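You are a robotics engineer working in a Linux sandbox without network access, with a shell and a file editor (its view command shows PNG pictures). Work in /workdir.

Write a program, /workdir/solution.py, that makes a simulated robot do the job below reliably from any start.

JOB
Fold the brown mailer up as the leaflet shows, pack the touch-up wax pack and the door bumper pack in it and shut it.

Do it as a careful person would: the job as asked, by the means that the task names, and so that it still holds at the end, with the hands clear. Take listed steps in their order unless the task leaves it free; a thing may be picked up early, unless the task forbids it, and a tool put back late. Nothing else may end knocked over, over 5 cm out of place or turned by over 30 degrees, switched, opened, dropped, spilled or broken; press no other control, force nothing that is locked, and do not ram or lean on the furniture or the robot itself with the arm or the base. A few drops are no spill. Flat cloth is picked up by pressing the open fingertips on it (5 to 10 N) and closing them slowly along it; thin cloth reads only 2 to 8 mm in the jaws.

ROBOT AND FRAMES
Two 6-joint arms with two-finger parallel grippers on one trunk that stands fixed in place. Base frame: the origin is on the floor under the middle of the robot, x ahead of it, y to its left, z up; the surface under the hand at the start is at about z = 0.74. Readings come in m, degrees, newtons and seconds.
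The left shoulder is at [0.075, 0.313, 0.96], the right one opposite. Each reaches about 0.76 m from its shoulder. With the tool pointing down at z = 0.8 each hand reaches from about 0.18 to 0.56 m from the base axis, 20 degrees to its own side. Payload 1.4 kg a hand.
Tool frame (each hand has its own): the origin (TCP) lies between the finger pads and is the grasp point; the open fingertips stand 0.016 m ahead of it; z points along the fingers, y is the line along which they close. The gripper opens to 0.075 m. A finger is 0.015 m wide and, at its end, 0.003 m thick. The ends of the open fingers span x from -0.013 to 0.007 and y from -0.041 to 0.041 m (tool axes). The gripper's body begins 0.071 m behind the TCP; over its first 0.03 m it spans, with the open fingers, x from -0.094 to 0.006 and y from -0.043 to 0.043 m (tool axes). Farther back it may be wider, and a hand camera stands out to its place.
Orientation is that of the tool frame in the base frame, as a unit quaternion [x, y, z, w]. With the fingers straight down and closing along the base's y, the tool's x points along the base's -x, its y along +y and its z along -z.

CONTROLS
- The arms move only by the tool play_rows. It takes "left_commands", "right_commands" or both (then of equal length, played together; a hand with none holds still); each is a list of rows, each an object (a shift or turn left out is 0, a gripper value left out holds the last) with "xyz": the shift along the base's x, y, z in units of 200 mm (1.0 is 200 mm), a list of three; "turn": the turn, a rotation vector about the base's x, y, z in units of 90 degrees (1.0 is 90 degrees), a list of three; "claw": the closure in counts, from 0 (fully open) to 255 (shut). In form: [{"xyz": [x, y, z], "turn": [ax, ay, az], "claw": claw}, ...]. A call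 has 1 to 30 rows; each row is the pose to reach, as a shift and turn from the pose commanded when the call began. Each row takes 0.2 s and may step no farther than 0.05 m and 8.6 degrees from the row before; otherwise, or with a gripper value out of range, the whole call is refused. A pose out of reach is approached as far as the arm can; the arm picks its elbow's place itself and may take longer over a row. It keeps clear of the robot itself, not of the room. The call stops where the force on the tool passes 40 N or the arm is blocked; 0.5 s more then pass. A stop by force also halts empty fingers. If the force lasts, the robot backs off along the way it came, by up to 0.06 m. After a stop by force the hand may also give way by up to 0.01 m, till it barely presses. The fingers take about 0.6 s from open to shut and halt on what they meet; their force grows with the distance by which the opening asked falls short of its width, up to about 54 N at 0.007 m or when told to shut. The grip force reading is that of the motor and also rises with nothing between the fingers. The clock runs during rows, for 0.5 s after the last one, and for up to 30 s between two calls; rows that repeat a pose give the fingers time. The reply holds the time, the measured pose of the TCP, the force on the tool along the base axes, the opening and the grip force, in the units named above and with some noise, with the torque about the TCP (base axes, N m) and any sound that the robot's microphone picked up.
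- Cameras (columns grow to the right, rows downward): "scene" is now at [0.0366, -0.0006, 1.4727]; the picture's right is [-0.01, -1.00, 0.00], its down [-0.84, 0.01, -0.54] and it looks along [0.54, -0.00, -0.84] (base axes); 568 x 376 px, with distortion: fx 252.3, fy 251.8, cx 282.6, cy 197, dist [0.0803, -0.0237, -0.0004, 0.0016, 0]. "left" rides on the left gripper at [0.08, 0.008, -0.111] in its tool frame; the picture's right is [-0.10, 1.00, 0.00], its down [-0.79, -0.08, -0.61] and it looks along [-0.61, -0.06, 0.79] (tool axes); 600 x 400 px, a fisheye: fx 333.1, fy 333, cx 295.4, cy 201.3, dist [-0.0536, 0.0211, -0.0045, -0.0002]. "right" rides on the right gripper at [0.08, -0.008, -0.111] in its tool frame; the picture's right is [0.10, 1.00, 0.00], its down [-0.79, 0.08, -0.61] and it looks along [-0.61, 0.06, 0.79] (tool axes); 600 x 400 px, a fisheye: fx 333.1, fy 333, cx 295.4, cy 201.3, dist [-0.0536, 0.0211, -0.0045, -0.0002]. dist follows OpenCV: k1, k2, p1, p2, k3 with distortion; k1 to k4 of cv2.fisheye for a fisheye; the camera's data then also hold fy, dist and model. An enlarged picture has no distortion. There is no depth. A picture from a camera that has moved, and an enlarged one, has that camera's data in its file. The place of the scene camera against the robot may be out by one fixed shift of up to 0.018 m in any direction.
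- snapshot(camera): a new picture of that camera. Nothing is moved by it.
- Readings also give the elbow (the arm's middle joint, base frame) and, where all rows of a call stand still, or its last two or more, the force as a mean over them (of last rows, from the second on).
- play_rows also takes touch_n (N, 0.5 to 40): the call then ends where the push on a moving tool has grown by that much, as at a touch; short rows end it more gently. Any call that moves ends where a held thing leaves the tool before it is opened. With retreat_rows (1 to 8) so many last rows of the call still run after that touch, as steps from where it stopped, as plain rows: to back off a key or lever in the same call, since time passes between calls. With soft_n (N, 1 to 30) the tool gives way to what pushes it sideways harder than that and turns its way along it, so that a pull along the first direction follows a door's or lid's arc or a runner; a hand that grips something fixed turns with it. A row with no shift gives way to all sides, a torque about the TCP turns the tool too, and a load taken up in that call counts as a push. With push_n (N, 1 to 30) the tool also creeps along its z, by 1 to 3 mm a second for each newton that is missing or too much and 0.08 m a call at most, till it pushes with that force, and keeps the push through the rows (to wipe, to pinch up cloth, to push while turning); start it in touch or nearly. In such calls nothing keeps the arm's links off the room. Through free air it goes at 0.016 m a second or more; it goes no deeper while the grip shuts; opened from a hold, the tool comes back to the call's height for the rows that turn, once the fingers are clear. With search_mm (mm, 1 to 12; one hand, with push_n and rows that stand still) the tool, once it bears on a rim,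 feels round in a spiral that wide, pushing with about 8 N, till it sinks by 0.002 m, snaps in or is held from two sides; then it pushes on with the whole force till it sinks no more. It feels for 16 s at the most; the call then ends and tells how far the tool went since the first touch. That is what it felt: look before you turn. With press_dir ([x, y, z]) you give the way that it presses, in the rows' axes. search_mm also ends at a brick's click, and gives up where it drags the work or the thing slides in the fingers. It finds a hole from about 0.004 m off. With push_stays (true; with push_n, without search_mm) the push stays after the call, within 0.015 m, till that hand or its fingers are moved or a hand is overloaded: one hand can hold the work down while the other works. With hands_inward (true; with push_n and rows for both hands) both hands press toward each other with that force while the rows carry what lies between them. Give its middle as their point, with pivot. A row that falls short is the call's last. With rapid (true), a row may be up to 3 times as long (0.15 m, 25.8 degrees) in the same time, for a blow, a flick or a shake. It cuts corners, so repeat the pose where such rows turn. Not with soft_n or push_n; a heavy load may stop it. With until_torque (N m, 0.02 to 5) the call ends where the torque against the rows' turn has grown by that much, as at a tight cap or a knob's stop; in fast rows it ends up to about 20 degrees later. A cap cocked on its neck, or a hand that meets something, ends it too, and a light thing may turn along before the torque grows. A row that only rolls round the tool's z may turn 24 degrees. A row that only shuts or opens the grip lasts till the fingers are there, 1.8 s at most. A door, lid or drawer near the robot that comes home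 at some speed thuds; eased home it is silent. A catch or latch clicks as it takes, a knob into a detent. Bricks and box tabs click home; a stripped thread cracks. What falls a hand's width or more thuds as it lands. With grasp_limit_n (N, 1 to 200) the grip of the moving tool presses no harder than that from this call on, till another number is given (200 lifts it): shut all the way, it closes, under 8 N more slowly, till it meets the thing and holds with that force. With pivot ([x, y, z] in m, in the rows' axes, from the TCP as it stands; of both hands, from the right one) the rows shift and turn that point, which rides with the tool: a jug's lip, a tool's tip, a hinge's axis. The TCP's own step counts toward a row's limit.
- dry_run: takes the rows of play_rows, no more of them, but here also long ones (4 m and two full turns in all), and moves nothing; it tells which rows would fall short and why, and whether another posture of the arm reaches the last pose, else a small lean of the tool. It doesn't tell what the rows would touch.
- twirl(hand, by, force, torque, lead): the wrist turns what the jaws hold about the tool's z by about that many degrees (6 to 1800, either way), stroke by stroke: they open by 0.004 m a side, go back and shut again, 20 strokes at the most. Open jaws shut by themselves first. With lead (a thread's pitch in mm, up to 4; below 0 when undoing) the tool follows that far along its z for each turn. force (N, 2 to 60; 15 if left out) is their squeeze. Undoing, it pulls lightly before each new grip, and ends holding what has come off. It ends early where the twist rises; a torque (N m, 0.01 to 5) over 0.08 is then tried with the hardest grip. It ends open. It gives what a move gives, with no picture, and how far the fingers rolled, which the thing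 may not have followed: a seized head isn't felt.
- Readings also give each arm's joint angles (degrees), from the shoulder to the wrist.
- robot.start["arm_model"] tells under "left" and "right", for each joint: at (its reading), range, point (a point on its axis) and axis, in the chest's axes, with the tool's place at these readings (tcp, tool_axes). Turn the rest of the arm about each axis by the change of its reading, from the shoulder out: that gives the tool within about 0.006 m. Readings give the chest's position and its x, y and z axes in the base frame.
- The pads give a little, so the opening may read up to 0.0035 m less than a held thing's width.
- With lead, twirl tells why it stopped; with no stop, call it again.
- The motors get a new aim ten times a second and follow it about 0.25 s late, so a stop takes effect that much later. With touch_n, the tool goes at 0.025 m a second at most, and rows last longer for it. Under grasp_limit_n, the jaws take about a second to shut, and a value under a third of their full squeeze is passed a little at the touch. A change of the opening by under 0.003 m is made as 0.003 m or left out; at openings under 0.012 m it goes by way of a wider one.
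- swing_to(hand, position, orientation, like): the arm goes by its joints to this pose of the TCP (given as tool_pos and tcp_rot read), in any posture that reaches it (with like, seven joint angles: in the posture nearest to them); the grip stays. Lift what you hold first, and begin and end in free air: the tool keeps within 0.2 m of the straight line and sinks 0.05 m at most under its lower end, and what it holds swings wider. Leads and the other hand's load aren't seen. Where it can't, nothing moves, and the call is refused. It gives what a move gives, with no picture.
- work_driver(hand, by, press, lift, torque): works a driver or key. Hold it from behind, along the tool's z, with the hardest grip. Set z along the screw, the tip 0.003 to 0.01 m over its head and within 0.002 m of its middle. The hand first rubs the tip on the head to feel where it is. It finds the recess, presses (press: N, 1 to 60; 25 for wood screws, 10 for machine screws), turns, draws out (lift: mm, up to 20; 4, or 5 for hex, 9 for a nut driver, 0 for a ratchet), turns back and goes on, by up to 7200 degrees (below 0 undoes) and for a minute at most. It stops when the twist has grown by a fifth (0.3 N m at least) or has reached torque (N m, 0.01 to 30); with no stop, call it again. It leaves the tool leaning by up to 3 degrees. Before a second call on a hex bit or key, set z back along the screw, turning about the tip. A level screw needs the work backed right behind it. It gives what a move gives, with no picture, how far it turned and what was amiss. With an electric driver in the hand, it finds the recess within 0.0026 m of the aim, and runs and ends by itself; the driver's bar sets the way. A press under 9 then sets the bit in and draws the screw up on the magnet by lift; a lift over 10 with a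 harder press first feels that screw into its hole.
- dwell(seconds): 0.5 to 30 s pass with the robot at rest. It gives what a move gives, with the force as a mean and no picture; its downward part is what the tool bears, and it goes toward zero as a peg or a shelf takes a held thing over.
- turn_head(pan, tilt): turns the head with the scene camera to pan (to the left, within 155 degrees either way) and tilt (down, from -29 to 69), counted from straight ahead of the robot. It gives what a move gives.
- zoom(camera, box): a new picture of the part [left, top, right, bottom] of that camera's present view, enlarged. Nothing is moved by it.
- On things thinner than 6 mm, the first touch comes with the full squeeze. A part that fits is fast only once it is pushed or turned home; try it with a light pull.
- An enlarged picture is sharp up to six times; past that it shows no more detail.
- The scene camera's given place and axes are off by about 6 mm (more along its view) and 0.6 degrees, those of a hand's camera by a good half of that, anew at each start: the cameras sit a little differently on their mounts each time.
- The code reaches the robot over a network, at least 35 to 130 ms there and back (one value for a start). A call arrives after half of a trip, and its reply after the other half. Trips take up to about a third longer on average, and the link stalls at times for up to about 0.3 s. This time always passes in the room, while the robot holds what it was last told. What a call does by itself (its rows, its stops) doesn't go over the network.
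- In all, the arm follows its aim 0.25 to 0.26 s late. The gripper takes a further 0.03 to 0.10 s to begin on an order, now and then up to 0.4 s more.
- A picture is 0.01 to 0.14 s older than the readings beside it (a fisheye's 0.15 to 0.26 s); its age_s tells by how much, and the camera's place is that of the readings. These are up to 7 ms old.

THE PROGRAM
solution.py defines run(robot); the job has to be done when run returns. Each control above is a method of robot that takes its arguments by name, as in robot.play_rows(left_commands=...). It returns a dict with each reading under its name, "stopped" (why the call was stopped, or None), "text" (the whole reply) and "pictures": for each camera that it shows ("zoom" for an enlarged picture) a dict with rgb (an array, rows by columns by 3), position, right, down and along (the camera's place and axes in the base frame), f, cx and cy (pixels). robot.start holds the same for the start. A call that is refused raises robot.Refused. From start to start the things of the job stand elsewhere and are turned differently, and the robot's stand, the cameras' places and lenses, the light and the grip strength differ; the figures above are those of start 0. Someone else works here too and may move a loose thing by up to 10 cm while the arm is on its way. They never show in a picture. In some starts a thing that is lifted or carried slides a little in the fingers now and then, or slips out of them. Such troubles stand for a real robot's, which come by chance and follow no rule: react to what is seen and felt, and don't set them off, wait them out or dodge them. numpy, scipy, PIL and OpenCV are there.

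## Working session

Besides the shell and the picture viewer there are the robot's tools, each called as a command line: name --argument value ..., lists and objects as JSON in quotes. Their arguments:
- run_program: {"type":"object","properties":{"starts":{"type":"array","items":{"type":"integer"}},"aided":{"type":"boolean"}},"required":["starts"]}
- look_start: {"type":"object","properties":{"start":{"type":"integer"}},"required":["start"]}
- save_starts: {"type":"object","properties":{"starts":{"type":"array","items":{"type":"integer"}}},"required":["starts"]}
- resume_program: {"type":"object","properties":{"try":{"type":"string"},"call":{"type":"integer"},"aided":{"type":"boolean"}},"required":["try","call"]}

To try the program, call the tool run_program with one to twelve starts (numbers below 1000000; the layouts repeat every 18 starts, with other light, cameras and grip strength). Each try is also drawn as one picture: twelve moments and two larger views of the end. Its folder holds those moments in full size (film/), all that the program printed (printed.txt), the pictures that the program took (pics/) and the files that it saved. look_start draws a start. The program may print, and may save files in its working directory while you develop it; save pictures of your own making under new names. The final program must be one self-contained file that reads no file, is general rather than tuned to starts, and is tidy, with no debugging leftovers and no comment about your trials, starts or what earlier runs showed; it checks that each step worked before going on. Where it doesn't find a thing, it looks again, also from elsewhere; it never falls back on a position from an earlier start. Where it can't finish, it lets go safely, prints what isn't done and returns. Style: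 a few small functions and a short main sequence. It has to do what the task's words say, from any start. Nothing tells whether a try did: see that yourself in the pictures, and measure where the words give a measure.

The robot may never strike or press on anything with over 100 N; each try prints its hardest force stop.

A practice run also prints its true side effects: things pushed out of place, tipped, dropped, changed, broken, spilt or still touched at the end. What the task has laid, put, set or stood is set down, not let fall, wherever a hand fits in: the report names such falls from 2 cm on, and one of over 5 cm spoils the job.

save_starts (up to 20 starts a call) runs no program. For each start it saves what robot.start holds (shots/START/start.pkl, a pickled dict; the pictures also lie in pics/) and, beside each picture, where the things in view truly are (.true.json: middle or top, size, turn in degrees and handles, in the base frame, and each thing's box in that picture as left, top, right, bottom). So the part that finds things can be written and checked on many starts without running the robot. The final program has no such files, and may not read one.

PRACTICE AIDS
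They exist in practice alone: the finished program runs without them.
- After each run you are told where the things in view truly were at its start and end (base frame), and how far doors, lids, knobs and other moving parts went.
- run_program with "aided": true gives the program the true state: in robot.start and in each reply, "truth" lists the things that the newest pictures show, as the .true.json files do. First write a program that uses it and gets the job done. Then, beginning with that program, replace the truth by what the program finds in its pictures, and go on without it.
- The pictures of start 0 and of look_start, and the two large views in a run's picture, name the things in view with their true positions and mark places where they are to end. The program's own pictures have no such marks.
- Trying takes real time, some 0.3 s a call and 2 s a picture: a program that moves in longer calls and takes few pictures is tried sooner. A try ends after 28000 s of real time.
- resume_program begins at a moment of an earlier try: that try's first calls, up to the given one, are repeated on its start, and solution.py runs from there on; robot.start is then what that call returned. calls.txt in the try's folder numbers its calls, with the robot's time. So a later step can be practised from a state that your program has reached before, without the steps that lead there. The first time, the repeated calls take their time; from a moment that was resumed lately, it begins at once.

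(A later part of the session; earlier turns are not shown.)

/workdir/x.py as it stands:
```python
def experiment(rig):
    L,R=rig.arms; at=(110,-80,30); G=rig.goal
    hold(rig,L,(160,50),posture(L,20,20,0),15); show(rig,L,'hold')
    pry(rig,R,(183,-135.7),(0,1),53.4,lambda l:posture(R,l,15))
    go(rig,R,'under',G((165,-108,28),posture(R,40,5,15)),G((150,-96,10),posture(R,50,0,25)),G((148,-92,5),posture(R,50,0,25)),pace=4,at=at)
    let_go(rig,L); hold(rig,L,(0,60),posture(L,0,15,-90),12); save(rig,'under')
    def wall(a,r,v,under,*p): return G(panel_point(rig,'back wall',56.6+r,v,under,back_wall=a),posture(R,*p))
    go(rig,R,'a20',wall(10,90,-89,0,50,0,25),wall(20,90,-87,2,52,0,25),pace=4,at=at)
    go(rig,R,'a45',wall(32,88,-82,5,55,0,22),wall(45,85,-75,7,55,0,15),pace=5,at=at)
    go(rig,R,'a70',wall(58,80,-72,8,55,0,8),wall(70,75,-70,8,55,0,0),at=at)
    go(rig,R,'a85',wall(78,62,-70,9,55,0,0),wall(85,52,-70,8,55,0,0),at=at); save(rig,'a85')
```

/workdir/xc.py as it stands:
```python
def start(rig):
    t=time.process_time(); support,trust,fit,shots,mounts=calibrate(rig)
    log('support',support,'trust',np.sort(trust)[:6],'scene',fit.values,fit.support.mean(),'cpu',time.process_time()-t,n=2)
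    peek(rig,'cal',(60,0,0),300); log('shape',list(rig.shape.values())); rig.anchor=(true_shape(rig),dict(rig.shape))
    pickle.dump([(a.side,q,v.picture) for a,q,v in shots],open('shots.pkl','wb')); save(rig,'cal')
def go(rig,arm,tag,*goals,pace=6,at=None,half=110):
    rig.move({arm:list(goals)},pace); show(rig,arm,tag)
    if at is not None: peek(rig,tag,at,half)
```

```bash
cd /workdir; ls; wc -l src/*.py x.py xc.py; cat mk.sh l.sh
```

```text
__pycache__
chk.py
core.py
d1.py
e.py
fitj.py
l.sh
lib.py
mk.sh
old
pics
runs
shots
solution.py
src
start0
t1.py
t10.py
t2.py
t3.py
t4.py
t5.py
t6.py
t7.py
t8.py
t9.py
tmp
tools.py
vis.py
x.py
xc.py
  152 src/a_model.py
  149 src/b_sight.py
  164 src/c_arm.py
  172 src/d_calib.py
   55 src/dev.py
   81 src/e_steps.py
   11 x.py
    8 xc.py
  792 total
#!/bin/bash
# ./mk.sh [checkpoint file]
cd /workdir; cat src/[a-h]_*.py > core.py
{ cat core.py src/dev.py xc.py x.py; if [ -n "$1" ]; then echo "CHECKPOINT='$(base64 -w0 $1)'"; else echo "CHECKPOINT=None"; fi; } > solution.py
python3 -m py_compile solution.py
#!/bin/bash
cd /workdir; r=$(ls -d runs/* | sort -t/ -k2 -n | tail -1); cat $r/log.txt
```

```bash
cd /workdir; cat src/a_model.py src/b_sight.py
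```

```text
"""Folds a flat mailer into a box, packs it and shuts it.

Lengths are in mm, angles in degrees and forces in N. The mailer's own frame has its origin on the table under
the middle of the box floor, u toward the lid, v to the left and h upward.
"""
from collections import namedtuple

import cv2
import numpy as np
from scipy.ndimage import gaussian_filter1d
from scipy.spatial.transform import Rotation

TABLE = 740.0
CARD = 2.8
SIDES = {"left": 1, "right": -1}


class Trouble(Exception):
    """A step could not be done."""


def unit(vectors):
    vectors = np.asarray(vectors, float)
    return vectors / (np.linalg.norm(vectors, axis=-1, keepdims=True) + 1e-12)


def spin(*vector):
    """The rotation matrix of a rotation vector."""
    return cv2.Rodrigues(np.radians(np.array(vector, float)))[0]


def turn_between(before, after):
    return Rotation.from_matrix(after @ before.T).as_rotvec(degrees=True)


def sin(angle):
    return np.sin(np.radians(angle))


def cos(angle):
    return np.cos(np.radians(angle))


# ---------------------------------------------------------------- the mailer's shape

Panel = namedtuple("Panel", "parent hinge outward outline")
Marks = namedtuple("Marks", "points halves normals kinds")
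EDGE, CREASE, SLOT, HIDDEN = range(4)


def blank_panels():
    """The panels of the flat blank, each creased onto its parent."""
    def strip(near, far, half):
        return [(near, -half), (far, -half), (far, half), (near, half)]

    def panel(parent, hinge, outward, outline):
        return Panel(parent, np.array([*hinge, 0.0]), np.array([*outward, 0.0]), np.array(outline, float))

    tuck = [(228.6, 77.3), (263.2, 77.3), (274.2, 74.4), (282.3, 66.3), (285.2, 55.3)]
    ear = np.array([(59.7, 90.2), (59.7, 138.3), (63.7, 142.3), (101.3, 142.3), (115.8, 117.8), (117.3, 90.2)])
    wing = [(122, 82.3), (123.3, 90.8), (129, 102.6), (144.9, 119.5), (167.5, 135.7), (203.5, 135.7), (222, 82.3)]
    panels = {
        "floor": panel(None, (0, 0), (1, 0), strip(-56.6, 56.6, 93.2)),
        "front wall": panel("floor", (-56.6, 0), (-1, 0), strip(-119, -56.6, 90.2)),
        "back wall": panel("floor", (56.6, 0), (1, 0), strip(56.6, 119.3, 90.2)),
        "lid": panel("back wall", (119.3, 0), (1, 0), strip(119.3, 228.6, 82.3)),
        "tuck flap": panel("lid", (228.6, 0), (1, 0), tuck + [(u, -v) for u, v in tuck[::-1]]),
    }
    for side, sign in SIDES.items():
        for name, parent, outline in (
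                ("front ear", "front wall", ear * (-1, 1)),
                ("back ear", "back wall", ear),
                ("lid wing", "lid", wing),
                ("outer wall", "floor", [(-57.8, 93.2), (-57.8, 156.4), (57.8, 156.4), (57.8, 93.2)]),
                ("wall top", f"{side} outer wall", [(-53.8, 156.4), (-53.5, 163.2), (53.5, 163.2), (53.8, 156.4)]),
                ("inner wall", f"{side} wall top", [(-53.5, 163.2), (-50.8, 223.8), (50.8, 223.8), (53.5, 163.2)])):
            outline = np.array(outline) * (1, sign)
            panels[f"{side} {name}"] = panel(parent, (0, outline[0, 1]), (0, sign), outline)
    return panels


PANELS = blank_panels()


def crease_at(name, point):
    """The panel whose crease runs through this point of a panel's outline, if any."""
    for other, (parent, hinge, outward, outline) in PANELS.items():
        if parent and name in (other, parent) and abs((point - hinge[:2]) @ outward[:2]) < 0.1:
            ends = outline[abs((outline - hinge[:2]) @ outward[:2]) < 0.1] @ outward[[1, 0]]
            if ends.min() <= point @ outward[[1, 0]] <= ends.max():
                return other
    return None


def blank_marks():
    """Short straight pieces of the cut edges, creases and slots, and the panel that each lies on."""
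    lines = [("floor", np.array((18, 86.7)) * (u, v), np.array((41, 86.7)) * (u, v), SLOT)
             for u in (1, -1) for v in (1, -1)]
    for name, panel in PANELS.items():
        lines += [(name, a, b, EDGE) for a, b in zip(panel.outline, np.roll(panel.outline, -1, 0))]
    rows = []
    for name, a, b, kind in lines:
        length = np.linalg.norm(b - a)
        count = int(np.ceil(length / 20))
        normal = unit(b - a)[::-1] * (1, -1)
        normal *= np.sign(normal @ (a - PANELS[name].outline.mean(0)))
        for point in a + np.outer(np.arange(count) + 0.5, b - a) / count:
            crease = crease_at(name, point)
            tab = abs(point[1]) > 223 and 12 < abs(point[0]) < 38
            notch = point[0] < -118 and abs(point[1]) < 14
            if crease in (None, name) and not tab and not notch and length > 4:
                rows.append((name, [*point, 0], [*(b - a) / count / 2, 0], [*normal, 0], CREASE if crease else kind))
    owners, *columns = map(np.array, zip(*rows))
    return owners, Marks(*columns)


OWNERS, MARKS = blank_marks()


def panel_frames(shape):
    """Axes and origin of each panel for a shape: the mailer's x, y and yaw and the angles of its creases."""
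    frames = {"floor": (spin(0, 0, shape["yaw"]), np.array([shape["x"], shape["y"], TABLE + CARD / 2]))}
    for name, (parent, hinge, outward, _) in PANELS.items():
        if parent:
            axes, origin = frames[parent]
            folded = axes @ spin(*np.array([outward[1], -outward[0], 0]) * shape.get(name, 0))
            frames[name] = folded, origin + (axes - folded) @ hinge
    return frames


def hidden_points(frames, points, eye):
    """Which of the points lie behind a panel, seen from the eye."""
    hidden = np.zeros(len(points), bool)
    for name, (axes, origin) in frames.items():
        local, seer, corners = (points - origin) @ axes, (eye - origin) @ axes, PANELS[name].outline
        crossing = local + (seer - local) * local[:, 2:] / (local[:, 2:] - seer[2])
        sides, rays = np.roll(corners, -1, 0) - corners, crossing[:, None, :2] - corners
        turns = sides[:, 0] * rays[..., 1] - sides[:, 1] * rays[..., 0]
        hidden |= (local[:, 2] * np.sign(seer[2]) < -CARD) & ((turns > 0).all(1) | (turns < 0).all(1))
    return hidden


def placed_marks(shape, eye):
    """The marks in the base frame, on the face of the card that is turned to the eye."""
    frames = panel_frames(shape)
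    axes, origins = map(np.array, zip(*(frames[name] for name in OWNERS)))
    points, halves, normals = (np.einsum("nij,nj->ni", axes, column) for column in MARKS[:3])
    facing = np.sign(((eye - origins - points) * axes[:, :, 2]).sum(1))
    points = points + origins + axes[:, :, 2] * facing[:, None] * CARD / 2
    folded = np.array([shape.get(name, 0) > 25 for name in OWNERS]) & (MARKS.kinds == CREASE)
    kinds = np.where(folded | hidden_points(frames, points, eye), HIDDEN, MARKS.kinds)
    return Marks(points, halves, normals, kinds)


# ---------------------------------------------------------------- pictures

Camera = namedtuple("Camera", "origin axes")


def shifted(camera, change, pivot):
    """The camera shifted by change[:3] and turned by change[3:] about the pivot."""
    turn = spin(*change[3:])
    return Camera(pivot + turn @ (camera.origin - pivot) + change[:3], turn @ camera.axes)


class View:
    """A picture with its lens and the camera's place."""

    def __init__(self, picture):
        self.picture = picture
        self.camera = Camera(np.array(picture["position"]) * 1e3,
                             np.array([picture["right"], picture["down"], picture["along"]]).T)
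        self.colours = cv2.GaussianBlur(np.log(picture["rgb"].astype(np.float32) + 8), (0, 0), 0.7)
        self.masks = None

    def project(self, points, camera=None):
        camera, lens = camera or self.camera, self.picture
        x, y, z = np.moveaxis((points - camera.origin) @ camera.axes, -1, 0)
        k = lens.get("dist", np.zeros(5))
        if lens.get("model") == "fisheye":
            radius = np.hypot(x, y) + 1e-9
            angle = np.minimum(np.arctan2(radius, z), 1.4)
            gain = angle * np.polyval([k[3], k[2], k[1], k[0], 1], angle ** 2) / radius
            x, y = x * gain, y * gain
        else:
            x, y = x / z, y / z
            square = x * x + y * y
            gain = np.polyval([k[4], k[1], k[0], 1], square) + 2 * (k[2] * y + k[3] * x)
            x, y = x * gain + k[3] * square, y * gain + k[2] * square
        return np.stack([lens["f"] * x + lens["cx"], lens.get("fy", lens["f"]) * y + lens["cy"]], -1)

    def sample(self, pixels, image=None):
        image = self.colours if image is None else image
        grid = pixels.reshape(-1, pixels.shape[-2], 2).astype(np.float32)
        values = cv2.remap(image, grid, None, cv2.INTER_LINEAR, borderMode=cv2.BORDER_REPLICATE)
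        return values.reshape(pixels.shape[:-1] + image.shape[2:])

    def shows(self, pixels, margin=3):
        return ((pixels > margin) & (pixels < np.array(self.colours.shape[1::-1]) - 1 - margin)).all(-1)

    def mask_strangers(self, card_pixels):
        """Marks what is not brown: near something dark and grey (an arm), and grey at all."""
        soft = cv2.blur(self.colours, (3, 3))
        warmth, light = soft[..., 0] - soft[..., 2], soft[..., 1]
        card_warmth, card_light = self.sample(card_pixels[None], np.dstack([warmth, light]))[0].T
        brown = np.percentile(card_warmth, 70)
        grey = cv2.morphologyEx(np.uint8(warmth < 0.45 * brown), cv2.MORPH_OPEN, np.ones((9, 9)))
        dark = cv2.dilate(grey & (light < np.median(card_light[card_warmth >= brown])), np.ones((7, 7)))
        self.masks = np.dstack([dark, grey]).astype(np.float32)


def cross_sections(view, marks, camera, reach):
    """For each mark: its pixel, its normal there, px per mm along that, and a strip of pixels across it."""
    points, halves, normals, _ = marks
    middle, start, end, beside = view.project(np.array([points, points - halves, points + halves, points + normals]), camera)
    along = 0.42 * (end - start)
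    across = unit(along)[:, ::-1] * (1, -1)
    scale = (across * (beside - middle)).sum(1)
    across *= np.where(scale < 0, -1, 1)[:, None]
    strips = (middle[:, None, None] + along[:, None, None] * np.linspace(-1, 1, 10)[:, None, None]
              + across[:, None, None] * np.arange(-reach, reach + 1)[:, None])
    return middle, across, abs(scale), strips


def card_evidence(view, marks, camera, reach):
    """How clearly each mark of the card shows at each offset across it."""
    middle, across, scale, strips = cross_sections(view, marks, camera, reach + 10)
    if view.masks is None:
        view.mask_strangers(middle[view.shows(middle)])
    colours = view.sample(strips).mean(1)
    dark, grey = np.moveaxis(view.sample(strips, view.masks).mean(1), -1, 0)
    slope = gaussian_filter1d(colours, 0.8, axis=1, order=1)
    strength = np.hypot(slope.mean(-1), 1.5 * (slope[..., 0] - slope[..., 2])) / 0.04 * np.roll(grey < 0.3, 4, 1)
    slot = marks.kinds == SLOT
    width = np.clip(np.where(slot, 2.4, 1.7) * scale, 1, 5)
    for size in 1, 1.4, 2, 2.8, 4, 5.6:
        lines = (marks.kinds != EDGE) & (abs(np.log(width / size)) <= 0.18)
        valley = gaussian_filter1d(colours[lines].mean(-1), size, axis=1, order=2, truncate=5) * size ** 2
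        strength[lines] = np.maximum(valley, 0) / np.where(slot[lines], 0.3, 0.025)[:, None] * (grey[lines] < 0.9)
    length = np.linalg.norm(strips[:, 0, 0] - strips[:, -1, 0], axis=1)
    weight = np.minimum(1, length / 12) * np.minimum(1, scale / 0.4) * np.array([0.6, 1, 3, 0])[marks.kinds]
    evidence = strength ** 2 / (1 + strength ** 2) * weight[:, None] * view.shows(strips).all(1) * (dark < 0.05)
    return middle, across, evidence[:, 10:-10]


def finger_evidence(view, marks, camera, reach):
    """How clearly the picture brightens outward across each mark of a finger's outline."""
    middle, across, _, strips = cross_sections(view, marks, camera, reach)
    slope = gaussian_filter1d(np.exp(view.sample(strips)[..., 0]).mean(1), 0.8, axis=1, order=1).clip(0) / 10
    return middle, across, slope / np.sqrt(1 + slope ** 2)


def nearest_peaks(evidence, tolerance):
    """The offset and weight of each row's best peak, favouring those within the tolerance of the middle."""
    reach = evidence.shape[1] // 2
    before, here, after = evidence[:, :-2], evidence[:, 1:-1], evidence[:, 2:]
    offsets = np.arange(1 - reach, reach)
    weights = here * (here >= before) * (here > after) * np.exp(-0.5 * (offsets / tolerance) ** 2)
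    exact = offsets + np.clip((after - before) / (2 * (2 * here - before - after) + 1e-6), -0.5, 0.5)
    best = np.arange(len(here)), weights.argmax(1)
    return exact[best], weights[best]


def sensitivity(view, model, values, middle, across):
    """How far each mark moves across itself for a unit of each of the model's values."""
    moved = [model(values + step) for step in np.eye(len(values)) * 0.01]
    return np.array([((view.project(marks.points, camera) - middle) * across).sum(1) for marks, camera in moved]).T / 0.01


def search(view, model, values, spread, reach, evidence_of=card_evidence):
    """Roughly the values, within the spread, with which model(values) = (marks, camera) meets the picture."""
    middle, across, evidence = evidence_of(view, *model(values), reach)
    near = view.shows(middle, -40)
    slopes = sensitivity(view, model, values, middle, across)[near]
    evidence = (evidence - cv2.blur(evidence, (31, 1)))[near]
    random = np.random.default_rng(0)
    guesses = random.normal(size=(15000, len(values))) * spread
    for blur in 6, 5, 4, 3, 2.5, 2:
        offsets = np.clip(np.rint(guesses @ slopes.T).astype(int) + reach, 0, 2 * reach)
        scores = gaussian_filter1d(evidence, blur, axis=1)[np.arange(len(evidence)), offsets].sum(1)
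        best = guesses[np.argsort(-scores)[:100]]
        guesses = np.vstack([best, np.repeat(best, 30, 0) + random.normal(size=(3000, len(values))) * spread * blur / 20])
    return values + best[0]


Fit = namedtuple("Fit", "values information support")


def refine(view, model, values, spread, evidence_of=card_evidence, tolerances=(5, 4, 3, 2, 2, 2)):
    """The exact values near the given ones, and how well each mark then shows."""
    prior, start = np.diag(1 / np.asarray(spread, float) ** 2), values
    for tolerance in tolerances:
        middle, across, evidence = evidence_of(view, *model(values), int(2.5 * tolerance) + 1)
        offsets, weights = nearest_peaks(evidence, tolerance)
        slopes, step = sensitivity(view, model, values, middle, across), np.zeros(len(values))
        for _ in range(4):
            trust = weights / ((tolerance / 2) ** 2 + (offsets - slopes @ step) ** 2)
            information = slopes.T @ (slopes * trust[:, None]) + prior
            step = np.linalg.solve(information, slopes.T @ (trust * offsets) - prior @ (values - start))
        values = values + step
    return Fit(values, information, weights * np.exp(-offsets ** 2 / 2))
```

```bash
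cd /workdir; cat src/c_arm.py src/d_calib.py
```

```text
# ---------------------------------------------------------------- arms

Goal = namedtuple("Goal", "tip axes force jaws", defaults=(np.zeros(3), None))
JOINTS = [0, 1, 3, 4, 5, 6]
TIP = 16.0
OPEN = 75.0
DOWN = spin(0, 180, 0)
STIFFNESS = np.radians([80, 80, 80, 10, 10, 10])
FRICTION = np.array([0.27, 0.65, 0.53, 0.42, 0.42, 0.38])
FLEX = np.array([0.12, 0.12, 0.15, 0.3, 0.5, 0.5])


class Arm:
    """An arm's joints: what they read, how far that is off, and what to command so that the fingertips arrive."""

    def __init__(self, side, start):
        model, chest = start["arm_model"][side], np.array(start["chest axes"]).T
        self.side, self.sign = side, SIDES[side]
        self.home, self.limits = np.array(model["at"])[JOINTS], np.array(model["range"])[JOINTS]
        self.pivots = (np.array(model["point"])[JOINTS] @ chest.T + start["chest position"]) * 1e3
        self.shafts = unit(np.array(model["axis"])[JOINTS] @ chest.T)
        self.axes = Rotation.from_matrix(chest @ np.array(model["tool_axes"]).T).as_matrix()
        self.tip = (chest @ model["tcp"] + start["chest position"]) * 1e3 + TIP * self.axes[:, 2]
        self.offsets, self.friction, self.joints = np.zeros(6), FRICTION, self.home
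        self.read(start)
        self.restart()

    def read(self, reply):
        self.read_axes = Rotation.from_quat(reply[f"{self.side}_tcp_rot"]).as_matrix()
        self.read_tip = np.array(reply[f"{self.side}_tool_pos"]) * 1e3 + TIP * self.read_axes[:, 2]
        self.joints = self.solve(self.read_tip, self.read_axes, np.array(reply[f"{self.side}_joint angles"])[JOINTS])
        self.width = reply[f"{self.side}_grip_width"] * 1e3

    def restart(self):
        """Takes the place where the arm stands as the one that it was sent to."""
        self.command, self.aim, self.drift = (self.read_tip, self.read_axes), self.joints, np.zeros(6)
        self.goal = Goal(*self.true_pose())

    def chain(self, joints):
        """Fingertip, tool axes, and each joint's pivot and shaft."""
        turn, shift, pivots, shafts = np.eye(3), np.zeros(3), [], []
        for pivot, shaft, angle in zip(self.pivots, self.shafts, joints - self.home):
            pivots.append(turn @ pivot + shift)
            shafts.append(turn @ shaft)
            turn = turn @ spin(*shaft * angle)
            shift = pivots[-1] - turn @ pivot
        return turn @ self.tip + shift, turn @ self.axes, np.array(pivots), np.array(shafts)

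    def solve(self, tip, axes, joints):
        for _ in range(60):
            at, turned, pivots, shafts = self.chain(joints)
            miss = np.r_[tip - at, 4 * turn_between(turned, axes)]
            if np.linalg.norm(miss) < 0.02:
                break
            slopes = np.vstack([np.radians(np.cross(shafts, at - pivots)).T, 4 * shafts.T])
            step = np.linalg.solve(slopes.T @ slopes + 0.01 * np.eye(6), slopes.T @ miss)
            joints = joints + step * min(1, 15 / abs(step).max())
            joints[2] = max(joints[2], 28)
        return joints

    def torques(self, joints, force):
        """The joint torques (N m) that carry the arm's weight, and those that push the fingertip with a force."""
        tip, axes, pivots, shafts = self.chain(joints)
        centres = [pivots[0], *(pivots[1:4] + pivots[2:5]) / 2, pivots[5], tip + axes @ (-30, 0, -116)]
        weights = np.array([0, 9.8, 9.8, 3.9, 3.9, 7.8])
        moments = [weights[k:] @ (centres[k:] - pivots[k]) for k in range(6)]
        return ((shafts * np.cross(moments, (0, 0, 1))).sum(1) / 1e3,
                (shafts * np.cross(tip - pivots, force)).sum(1) / 1e3)

    def bend(self, joints):
        """By how much the true joint angles exceed those that are read."""
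        return self.offsets - FLEX * self.torques(joints, np.zeros(3))[0]

    def true_pose(self, joints=None):
        joints = self.joints if joints is None else joints
        return self.chain(joints + self.bend(joints))[:2]

    def lead(self, goal):
        """The pose to command for a goal: ahead of it by the joints' friction and by the give under the force."""
        bend = self.bend(self.aim)
        aim = self.solve(goal.tip, goal.axes, self.aim + bend) - bend
        self.drift = np.clip(self.drift + (aim - self.aim) / 0.1, -1, 1)
        self.aim, self.goal = aim, goal
        return self.chain(aim + self.drift * self.friction + self.torques(aim, goal.force)[1] / STIFFNESS)[:2]

    def rows(self, goals):
        """The rows of one call that lead through the goals."""
        tip, axes = self.command
        rows = []
        for goal in goals:
            self.command = to_tip, to_axes = self.lead(goal)
            shift = to_tip - tip - TIP * (to_axes - axes)[:, 2]
            rows.append({"xyz": (shift / 200).tolist(), "turn": (turn_between(axes, to_axes) / 90).tolist()})
            if goal.jaws is not None:
                rows[-1]["claw"] = int(round(255 * (1 - goal.jaws / OPEN)))
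        return rows


def between(start, end, count):
    """Evenly spaced goals after start, up to end."""
    turn = turn_between(start.axes, end.axes)
    opening = end.jaws if start.jaws is None else start.jaws
    return [Goal(start.tip + part * (end.tip - start.tip), spin(*part * turn) @ start.axes,
                 start.force + part * (end.force - start.force),
                 None if end.jaws is None else opening + part * (end.jaws - opening))
            for part in np.arange(1, count + 1) / count]


def row_count(start, end, pace):
    """How many rows lead from start to end at a pace in mm a row."""
    way = np.linalg.norm(end.tip - start.tip) + 2 * np.linalg.norm(end.force - start.force)
    turn = np.linalg.norm(turn_between(start.axes, end.axes))
    return int(max(1, np.ceil(way / pace), np.ceil(turn / min(5.5, pace / 2))))


class Rig:
    """The robot, its two arms and what is known of the mailer."""

    def __init__(self, robot):
        self.robot = robot
        self.arms = self.left, self.right = Arm("left", robot.start), Arm("right", robot.start)
        self.shape = {}

    def call(self, name, **arguments):
        reply = getattr(self.robot, name)(**arguments)
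        for arm in self.arms:
            if f"{arm.side}_tool_pos" in reply:
                arm.read(reply)
        return reply

    def move(self, routes, pace=30, **options):
        """Leads each arm through its goals; arms move together, goal by goal."""
        legs = max(len(route) for route in routes.values())
        stops = {arm: [arm.goal, *route, *route[-1:] * (legs - len(route))] for arm, route in routes.items()}
        paths = {arm: [] for arm in routes}
        for leg in range(legs):
            count = max(row_count(*route[leg:leg + 2], pace) for route in stops.values())
            for arm, route in stops.items():
                paths[arm] += between(*route[leg:leg + 2], count)
        for first in range(0, len(paths[arm]), 30):
            rows = {f"{arm.side}_commands": arm.rows(path[first:first + 30]) for arm, path in paths.items()}
            reply = self.call("play_rows", **rows, **options)
            if reply["stopped"] or "out of reach" in reply["text"]:
                for arm in routes:
                    arm.restart()
                raise Trouble(f"a move was cut short ({reply['stopped'] or 'out of reach'})")
        return reply

    def goal(self, tip, axes, force=(0, 0, 0), jaws=0):
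        """A goal given in the mailer's frame."""
        yaw = spin(0, 0, self.shape["yaw"])
        return Goal(yaw @ tip + (self.shape["x"], self.shape["y"], TABLE), yaw @ axes, yaw @ force, jaws)

    def place_of(self, arm):
        """Where an arm's fingertips are in the mailer's frame."""
        tip = arm.true_pose()[0]
        return (tip - (self.shape["x"], self.shape["y"], TABLE)) @ spin(0, 0, self.shape["yaw"])


def posture(arm, lean=0, pitch=0, turn=0):
    """Tool axes with the wrist pitched toward the robot, leaned out to its own side, and then swung to the front."""
    return spin(0, 0, arm.sign * turn) @ spin(-arm.sign * lean, 0, 0) @ spin(0, -pitch, 0) @ DOWN


# ---------------------------------------------------------------- finding the mailer, and the hands against it

TABLE_CORNER, TABLE_CELL = np.array([60.0, -560.0]), 2.0
FINGER = np.array([(6.5, 23.5, -52), (6.5, 12, -25), (6.5, 5.7, -8), (6.5, 3.8, 6), (6, 2.3, 15), (6, -0.25, 15),
                   (-5.3, -0.25, 15), (-12.4, -0.25, 8), (-26, -0.25, -11), (-38, -0.25, -31)])


def scene_view(rig, points, margin=25):
    """An enlarged picture around the points, with the scene camera's known error taken out."""
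    pixels = rig.overview.project(np.array(points, float))
    middle, size = (pixels.max(0) + pixels.min(0)) / 2, np.ptp(pixels, axis=0) + margin
    whole = np.array(rig.overview.colours.shape[1::-1])
    size = whole * min(1, max(size / whole))
    corner = np.clip(middle - size / 2, 0, whole - size)
    view = View(rig.call("zoom", camera="scene", box=[*map(int, corner), *map(int, corner + size)])["pictures"]["zoom"])
    view.camera = rig.overview.camera
    return view


def top_view(view, height=0):
    """The picture laid out on a level over the table: rows along x, columns along y."""
    cells = np.moveaxis(np.mgrid[:380, :560], 0, -1) * TABLE_CELL + TABLE_CORNER
    pixels = view.project(np.dstack([cells, np.full(cells.shape[:2], TABLE + height)]))
    return view.sample(pixels), view.shows(pixels)


def band_pass(image):
    return cv2.GaussianBlur(image, (0, 0), 1.2) - cv2.GaussianBlur(image, (0, 0), 5)


def blank_guesses(view):
    """Shapes at which a drawing of the blank, darker than the table and creased, matches the picture."""
    colours, shown = top_view(view)
    warmth = cv2.blur(colours[..., 0] - colours[..., 2], (3, 3))
    brown = cv2.erode(np.uint8(shown & (warmth > 0.55 * np.median(warmth[shown]))), np.ones((9, 9)))
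    image = cv2.copyMakeBorder(np.tanh(band_pass(colours.mean(-1)) / 0.02) * brown, *[160] * 4, cv2.BORDER_CONSTANT)
    guesses = []
    for yaw in range(-180, 180, 3):
        drawing = np.zeros((321, 321), np.float32)
        for panel in PANELS.values():
            corners = np.int32(16 * (160 + panel.outline @ spin(0, 0, yaw)[1::-1, :2].T / TABLE_CELL))
            cv2.fillPoly(drawing, [corners], -1, shift=4)
            cv2.polylines(drawing, [corners], True, -2, shift=4)
        _, score, _, cell = cv2.minMaxLoc(cv2.matchTemplate(image, band_pass(drawing), cv2.TM_CCORR))
        guesses.append((score, *TABLE_CORNER + TABLE_CELL * np.array(cell[::-1]), yaw))
    return [dict(x=x, y=y, yaw=yaw) for _, x, y, yaw in sorted(guesses, reverse=True)]


def shape_model(view, shape, names):
    def model(values):
        return placed_marks({**shape, **dict(zip(names, values))}, view.camera.origin), view.camera
    return model, np.array([shape.get(name, 0) for name in names], float)


def fit_pose(view, shape, spread=(6, 6, 2)):
    """The shape with its place on the table fitted to the picture, and the share of its marks that show."""
    names = "x", "y", "yaw"
    model, values = shape_model(view, shape, names)
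    fit = refine(view, model, search(view, model, values, np.array(spread), 50), spread)
    return {**shape, **dict(zip(names, fit.values))}, fit.support.mean()


def finger_marks():
    """The outline of the open fingers as the hand's camera sees it, in tool axes from the fingertips."""
    rows = []
    for sign in 1, -1:
        outline = (FINGER + (0, OPEN / 2, -TIP)) * (1, sign, 1)
        for a, b in zip(outline, outline[1:]):
            rows += [(a + part * (b - a), (b - a) / 7, sign * unit(np.cross(a - (80, 0, -127), b - a)), EDGE)
                     for part in (0.2, 0.5, 0.8)]
    return Marks(*map(np.array, zip(*rows)))


def find_mount(arm, views):
    """Where a hand's camera truly sits, in tool axes from the fingertips, by the fingers in its pictures."""
    mean = View({**views[-1].picture, "rgb": np.mean([view.picture["rgb"] for view in views], 0)})
    told = Camera((mean.camera.origin - arm.read_tip) @ arm.read_axes, arm.read_axes.T @ mean.camera.axes)
    marks, spread = finger_marks(), np.repeat([3.5, 0.35], 3)

    def model(change):
        return marks, shifted(told, change, told.origin)
    rough = search(mean, model, np.zeros(6), spread, 40, finger_evidence)
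    return model(refine(mean, model, rough, spread, finger_evidence, (3, 2, 2, 1.5)).values)[1]


def sighting(rig, arm, joints, view, mount, wide):
    """What a hand's picture tells: its pose error, how sure that is, and how the unknowns would explain it."""
    tip, axes, pivots, shafts = arm.chain(joints + arm.bend(joints))
    camera = Camera(tip + axes @ mount.origin, axes @ mount.axes)
    marks = placed_marks(rig.shape, camera.origin)

    def model(change):
        return marks, shifted(camera, change, tip)
    change = np.zeros(6)
    for spread, reach in [((9, 3.2), 80), ((3, 1.2), 30)] if wide else []:
        change = search(view, model, change, np.repeat(spread, 3), reach)
    fit = refine(view, model, change, np.repeat([8, 4], 3), tolerances=(4, 3, 2, 2))
    sureness = np.linalg.inv(2 * np.linalg.inv(fit.information) + np.diag(np.repeat([0.4, 0.08], 3) ** 2))
    slopes, first = np.zeros((6, 21)), 3 + 9 * rig.arms.index(arm)
    slopes[:2, :2] = -np.eye(2)
    slopes[:, 2] = [*np.radians([tip[1] - rig.shape["y"], rig.shape["x"] - tip[0]]), 0, 0, 0, -1]
    slopes[:, first:first + 6] = np.hstack([np.radians(np.cross(shafts, tip - pivots)), shafts]).T
    slopes[3:, first + 6:first + 9] = axes
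    return fit.values, sureness, slopes


def fit_hands(rig, shots, mounts):
    """Fits the mailer's place, the joints' offsets and the cameras' tilts to the pictures; the share that agree."""
    prior = np.diag(1 / np.array([12, 12, 1] + 2 * [1, 2.5, 2.5, 2.5, 2, 2, 0.3, 0.3, 0.3]) ** 2)
    total = np.zeros(21)
    for wide in True, False, False:
        errors, sureness, slopes = map(np.array, zip(*(sighting(rig, *shot, mounts[shot[0]], wide) for shot in shots)))
        trust = np.ones(len(shots))
        for scale in 400, 200, 100, 50, 30, 30, 30:
            weighted = np.einsum("n,nij,nik->njk", trust, slopes, sureness)
            step = np.linalg.solve(prior + (weighted @ slopes).sum(0), np.einsum("njk,nk", weighted, errors) - prior @ total)
            misses = errors - slopes @ step
            trust = 1 / (1 + (np.einsum("ni,nij,nj->n", misses, sureness, misses) / scale) ** 2)
        total += step
        rig.shape.update({name: rig.shape[name] + change for name, change in zip(("x", "y", "yaw"), step)})
        for arm, change in zip(rig.arms, step[3:].reshape(2, 9)):
            arm.offsets = arm.offsets + change[:6]
            mounts[arm] = shifted(mounts[arm], np.r_[0, 0, 0, change[6:]], np.zeros(3))
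    return trust


def park(rig, *arms):
    rig.move({arm: [Goal(np.array([270, arm.sign * 420, 950.0]), DOWN)] for arm in arms or rig.arms})


def take_shots(rig, arm):
    """Pictures of the blank from the postures in which the hand will work."""
    shots = []
    for x, y, height, lean, pitch, turn in ((380, 150, 110, 10, 0, 0), (430, 170, 80, 45, 0, 0), (340, 200, 90, 40, 0, 20),
                                            (340, 90, 80, 20, 0, 30), (330, 20, 100, 0, 10, 30), (410, 0, 80, 25, 0, 0),
                                            (440, 80, 120, 45, 15, 10), (370, 110, 75, 0, 20, -10)):
        tip = np.array([x, arm.sign * y, TABLE + height])
        rig.move({arm: [Goal(tip, posture(arm, lean, pitch, turn), jaws=OPEN)]})
        shots.append((arm, arm.joints, View(rig.call("snapshot", camera=arm.side)["pictures"][arm.side])))
    return shots, find_mount(arm, [view for _, _, view in shots])


def find_blank(rig):
    rig.overview = View(rig.call("snapshot", camera="scene")["pictures"]["scene"])
    guesses = blank_guesses(scene_view(rig, [(x, y, TABLE) for x in (150, 740) for y in (-330, 330)], 0))
    view = scene_view(rig, placed_marks(guesses[0], rig.overview.camera.origin).points)
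    rig.shape, support = fit_pose(view, guesses[0])
    return view, support


def calibrate(rig):
    park(rig)
    rig.call("turn_head", pan=0, tilt=62)
    view, support = find_blank(rig)
    shots, mounts = [], {}
    for arm in rig.arms:
        more, mounts[arm] = take_shots(rig, arm)
        shots += more
        park(rig, arm)
    trust = fit_hands(rig, shots, mounts)
    marks, pivot = placed_marks(rig.shape, view.camera.origin), np.array([rig.shape["x"], rig.shape["y"], TABLE])

    def model(change):
        return marks, shifted(view.camera, change, pivot)
    spread = np.repeat([15, 0.8], 3)
    fit = refine(view, model, search(view, model, np.zeros(6), spread, 60), spread)
    rig.overview.camera = model(fit.values)[1]
    for arm in rig.arms:
        arm.goal = Goal(*arm.true_pose(arm.aim))
    return support, trust, fit, shots, mounts
```

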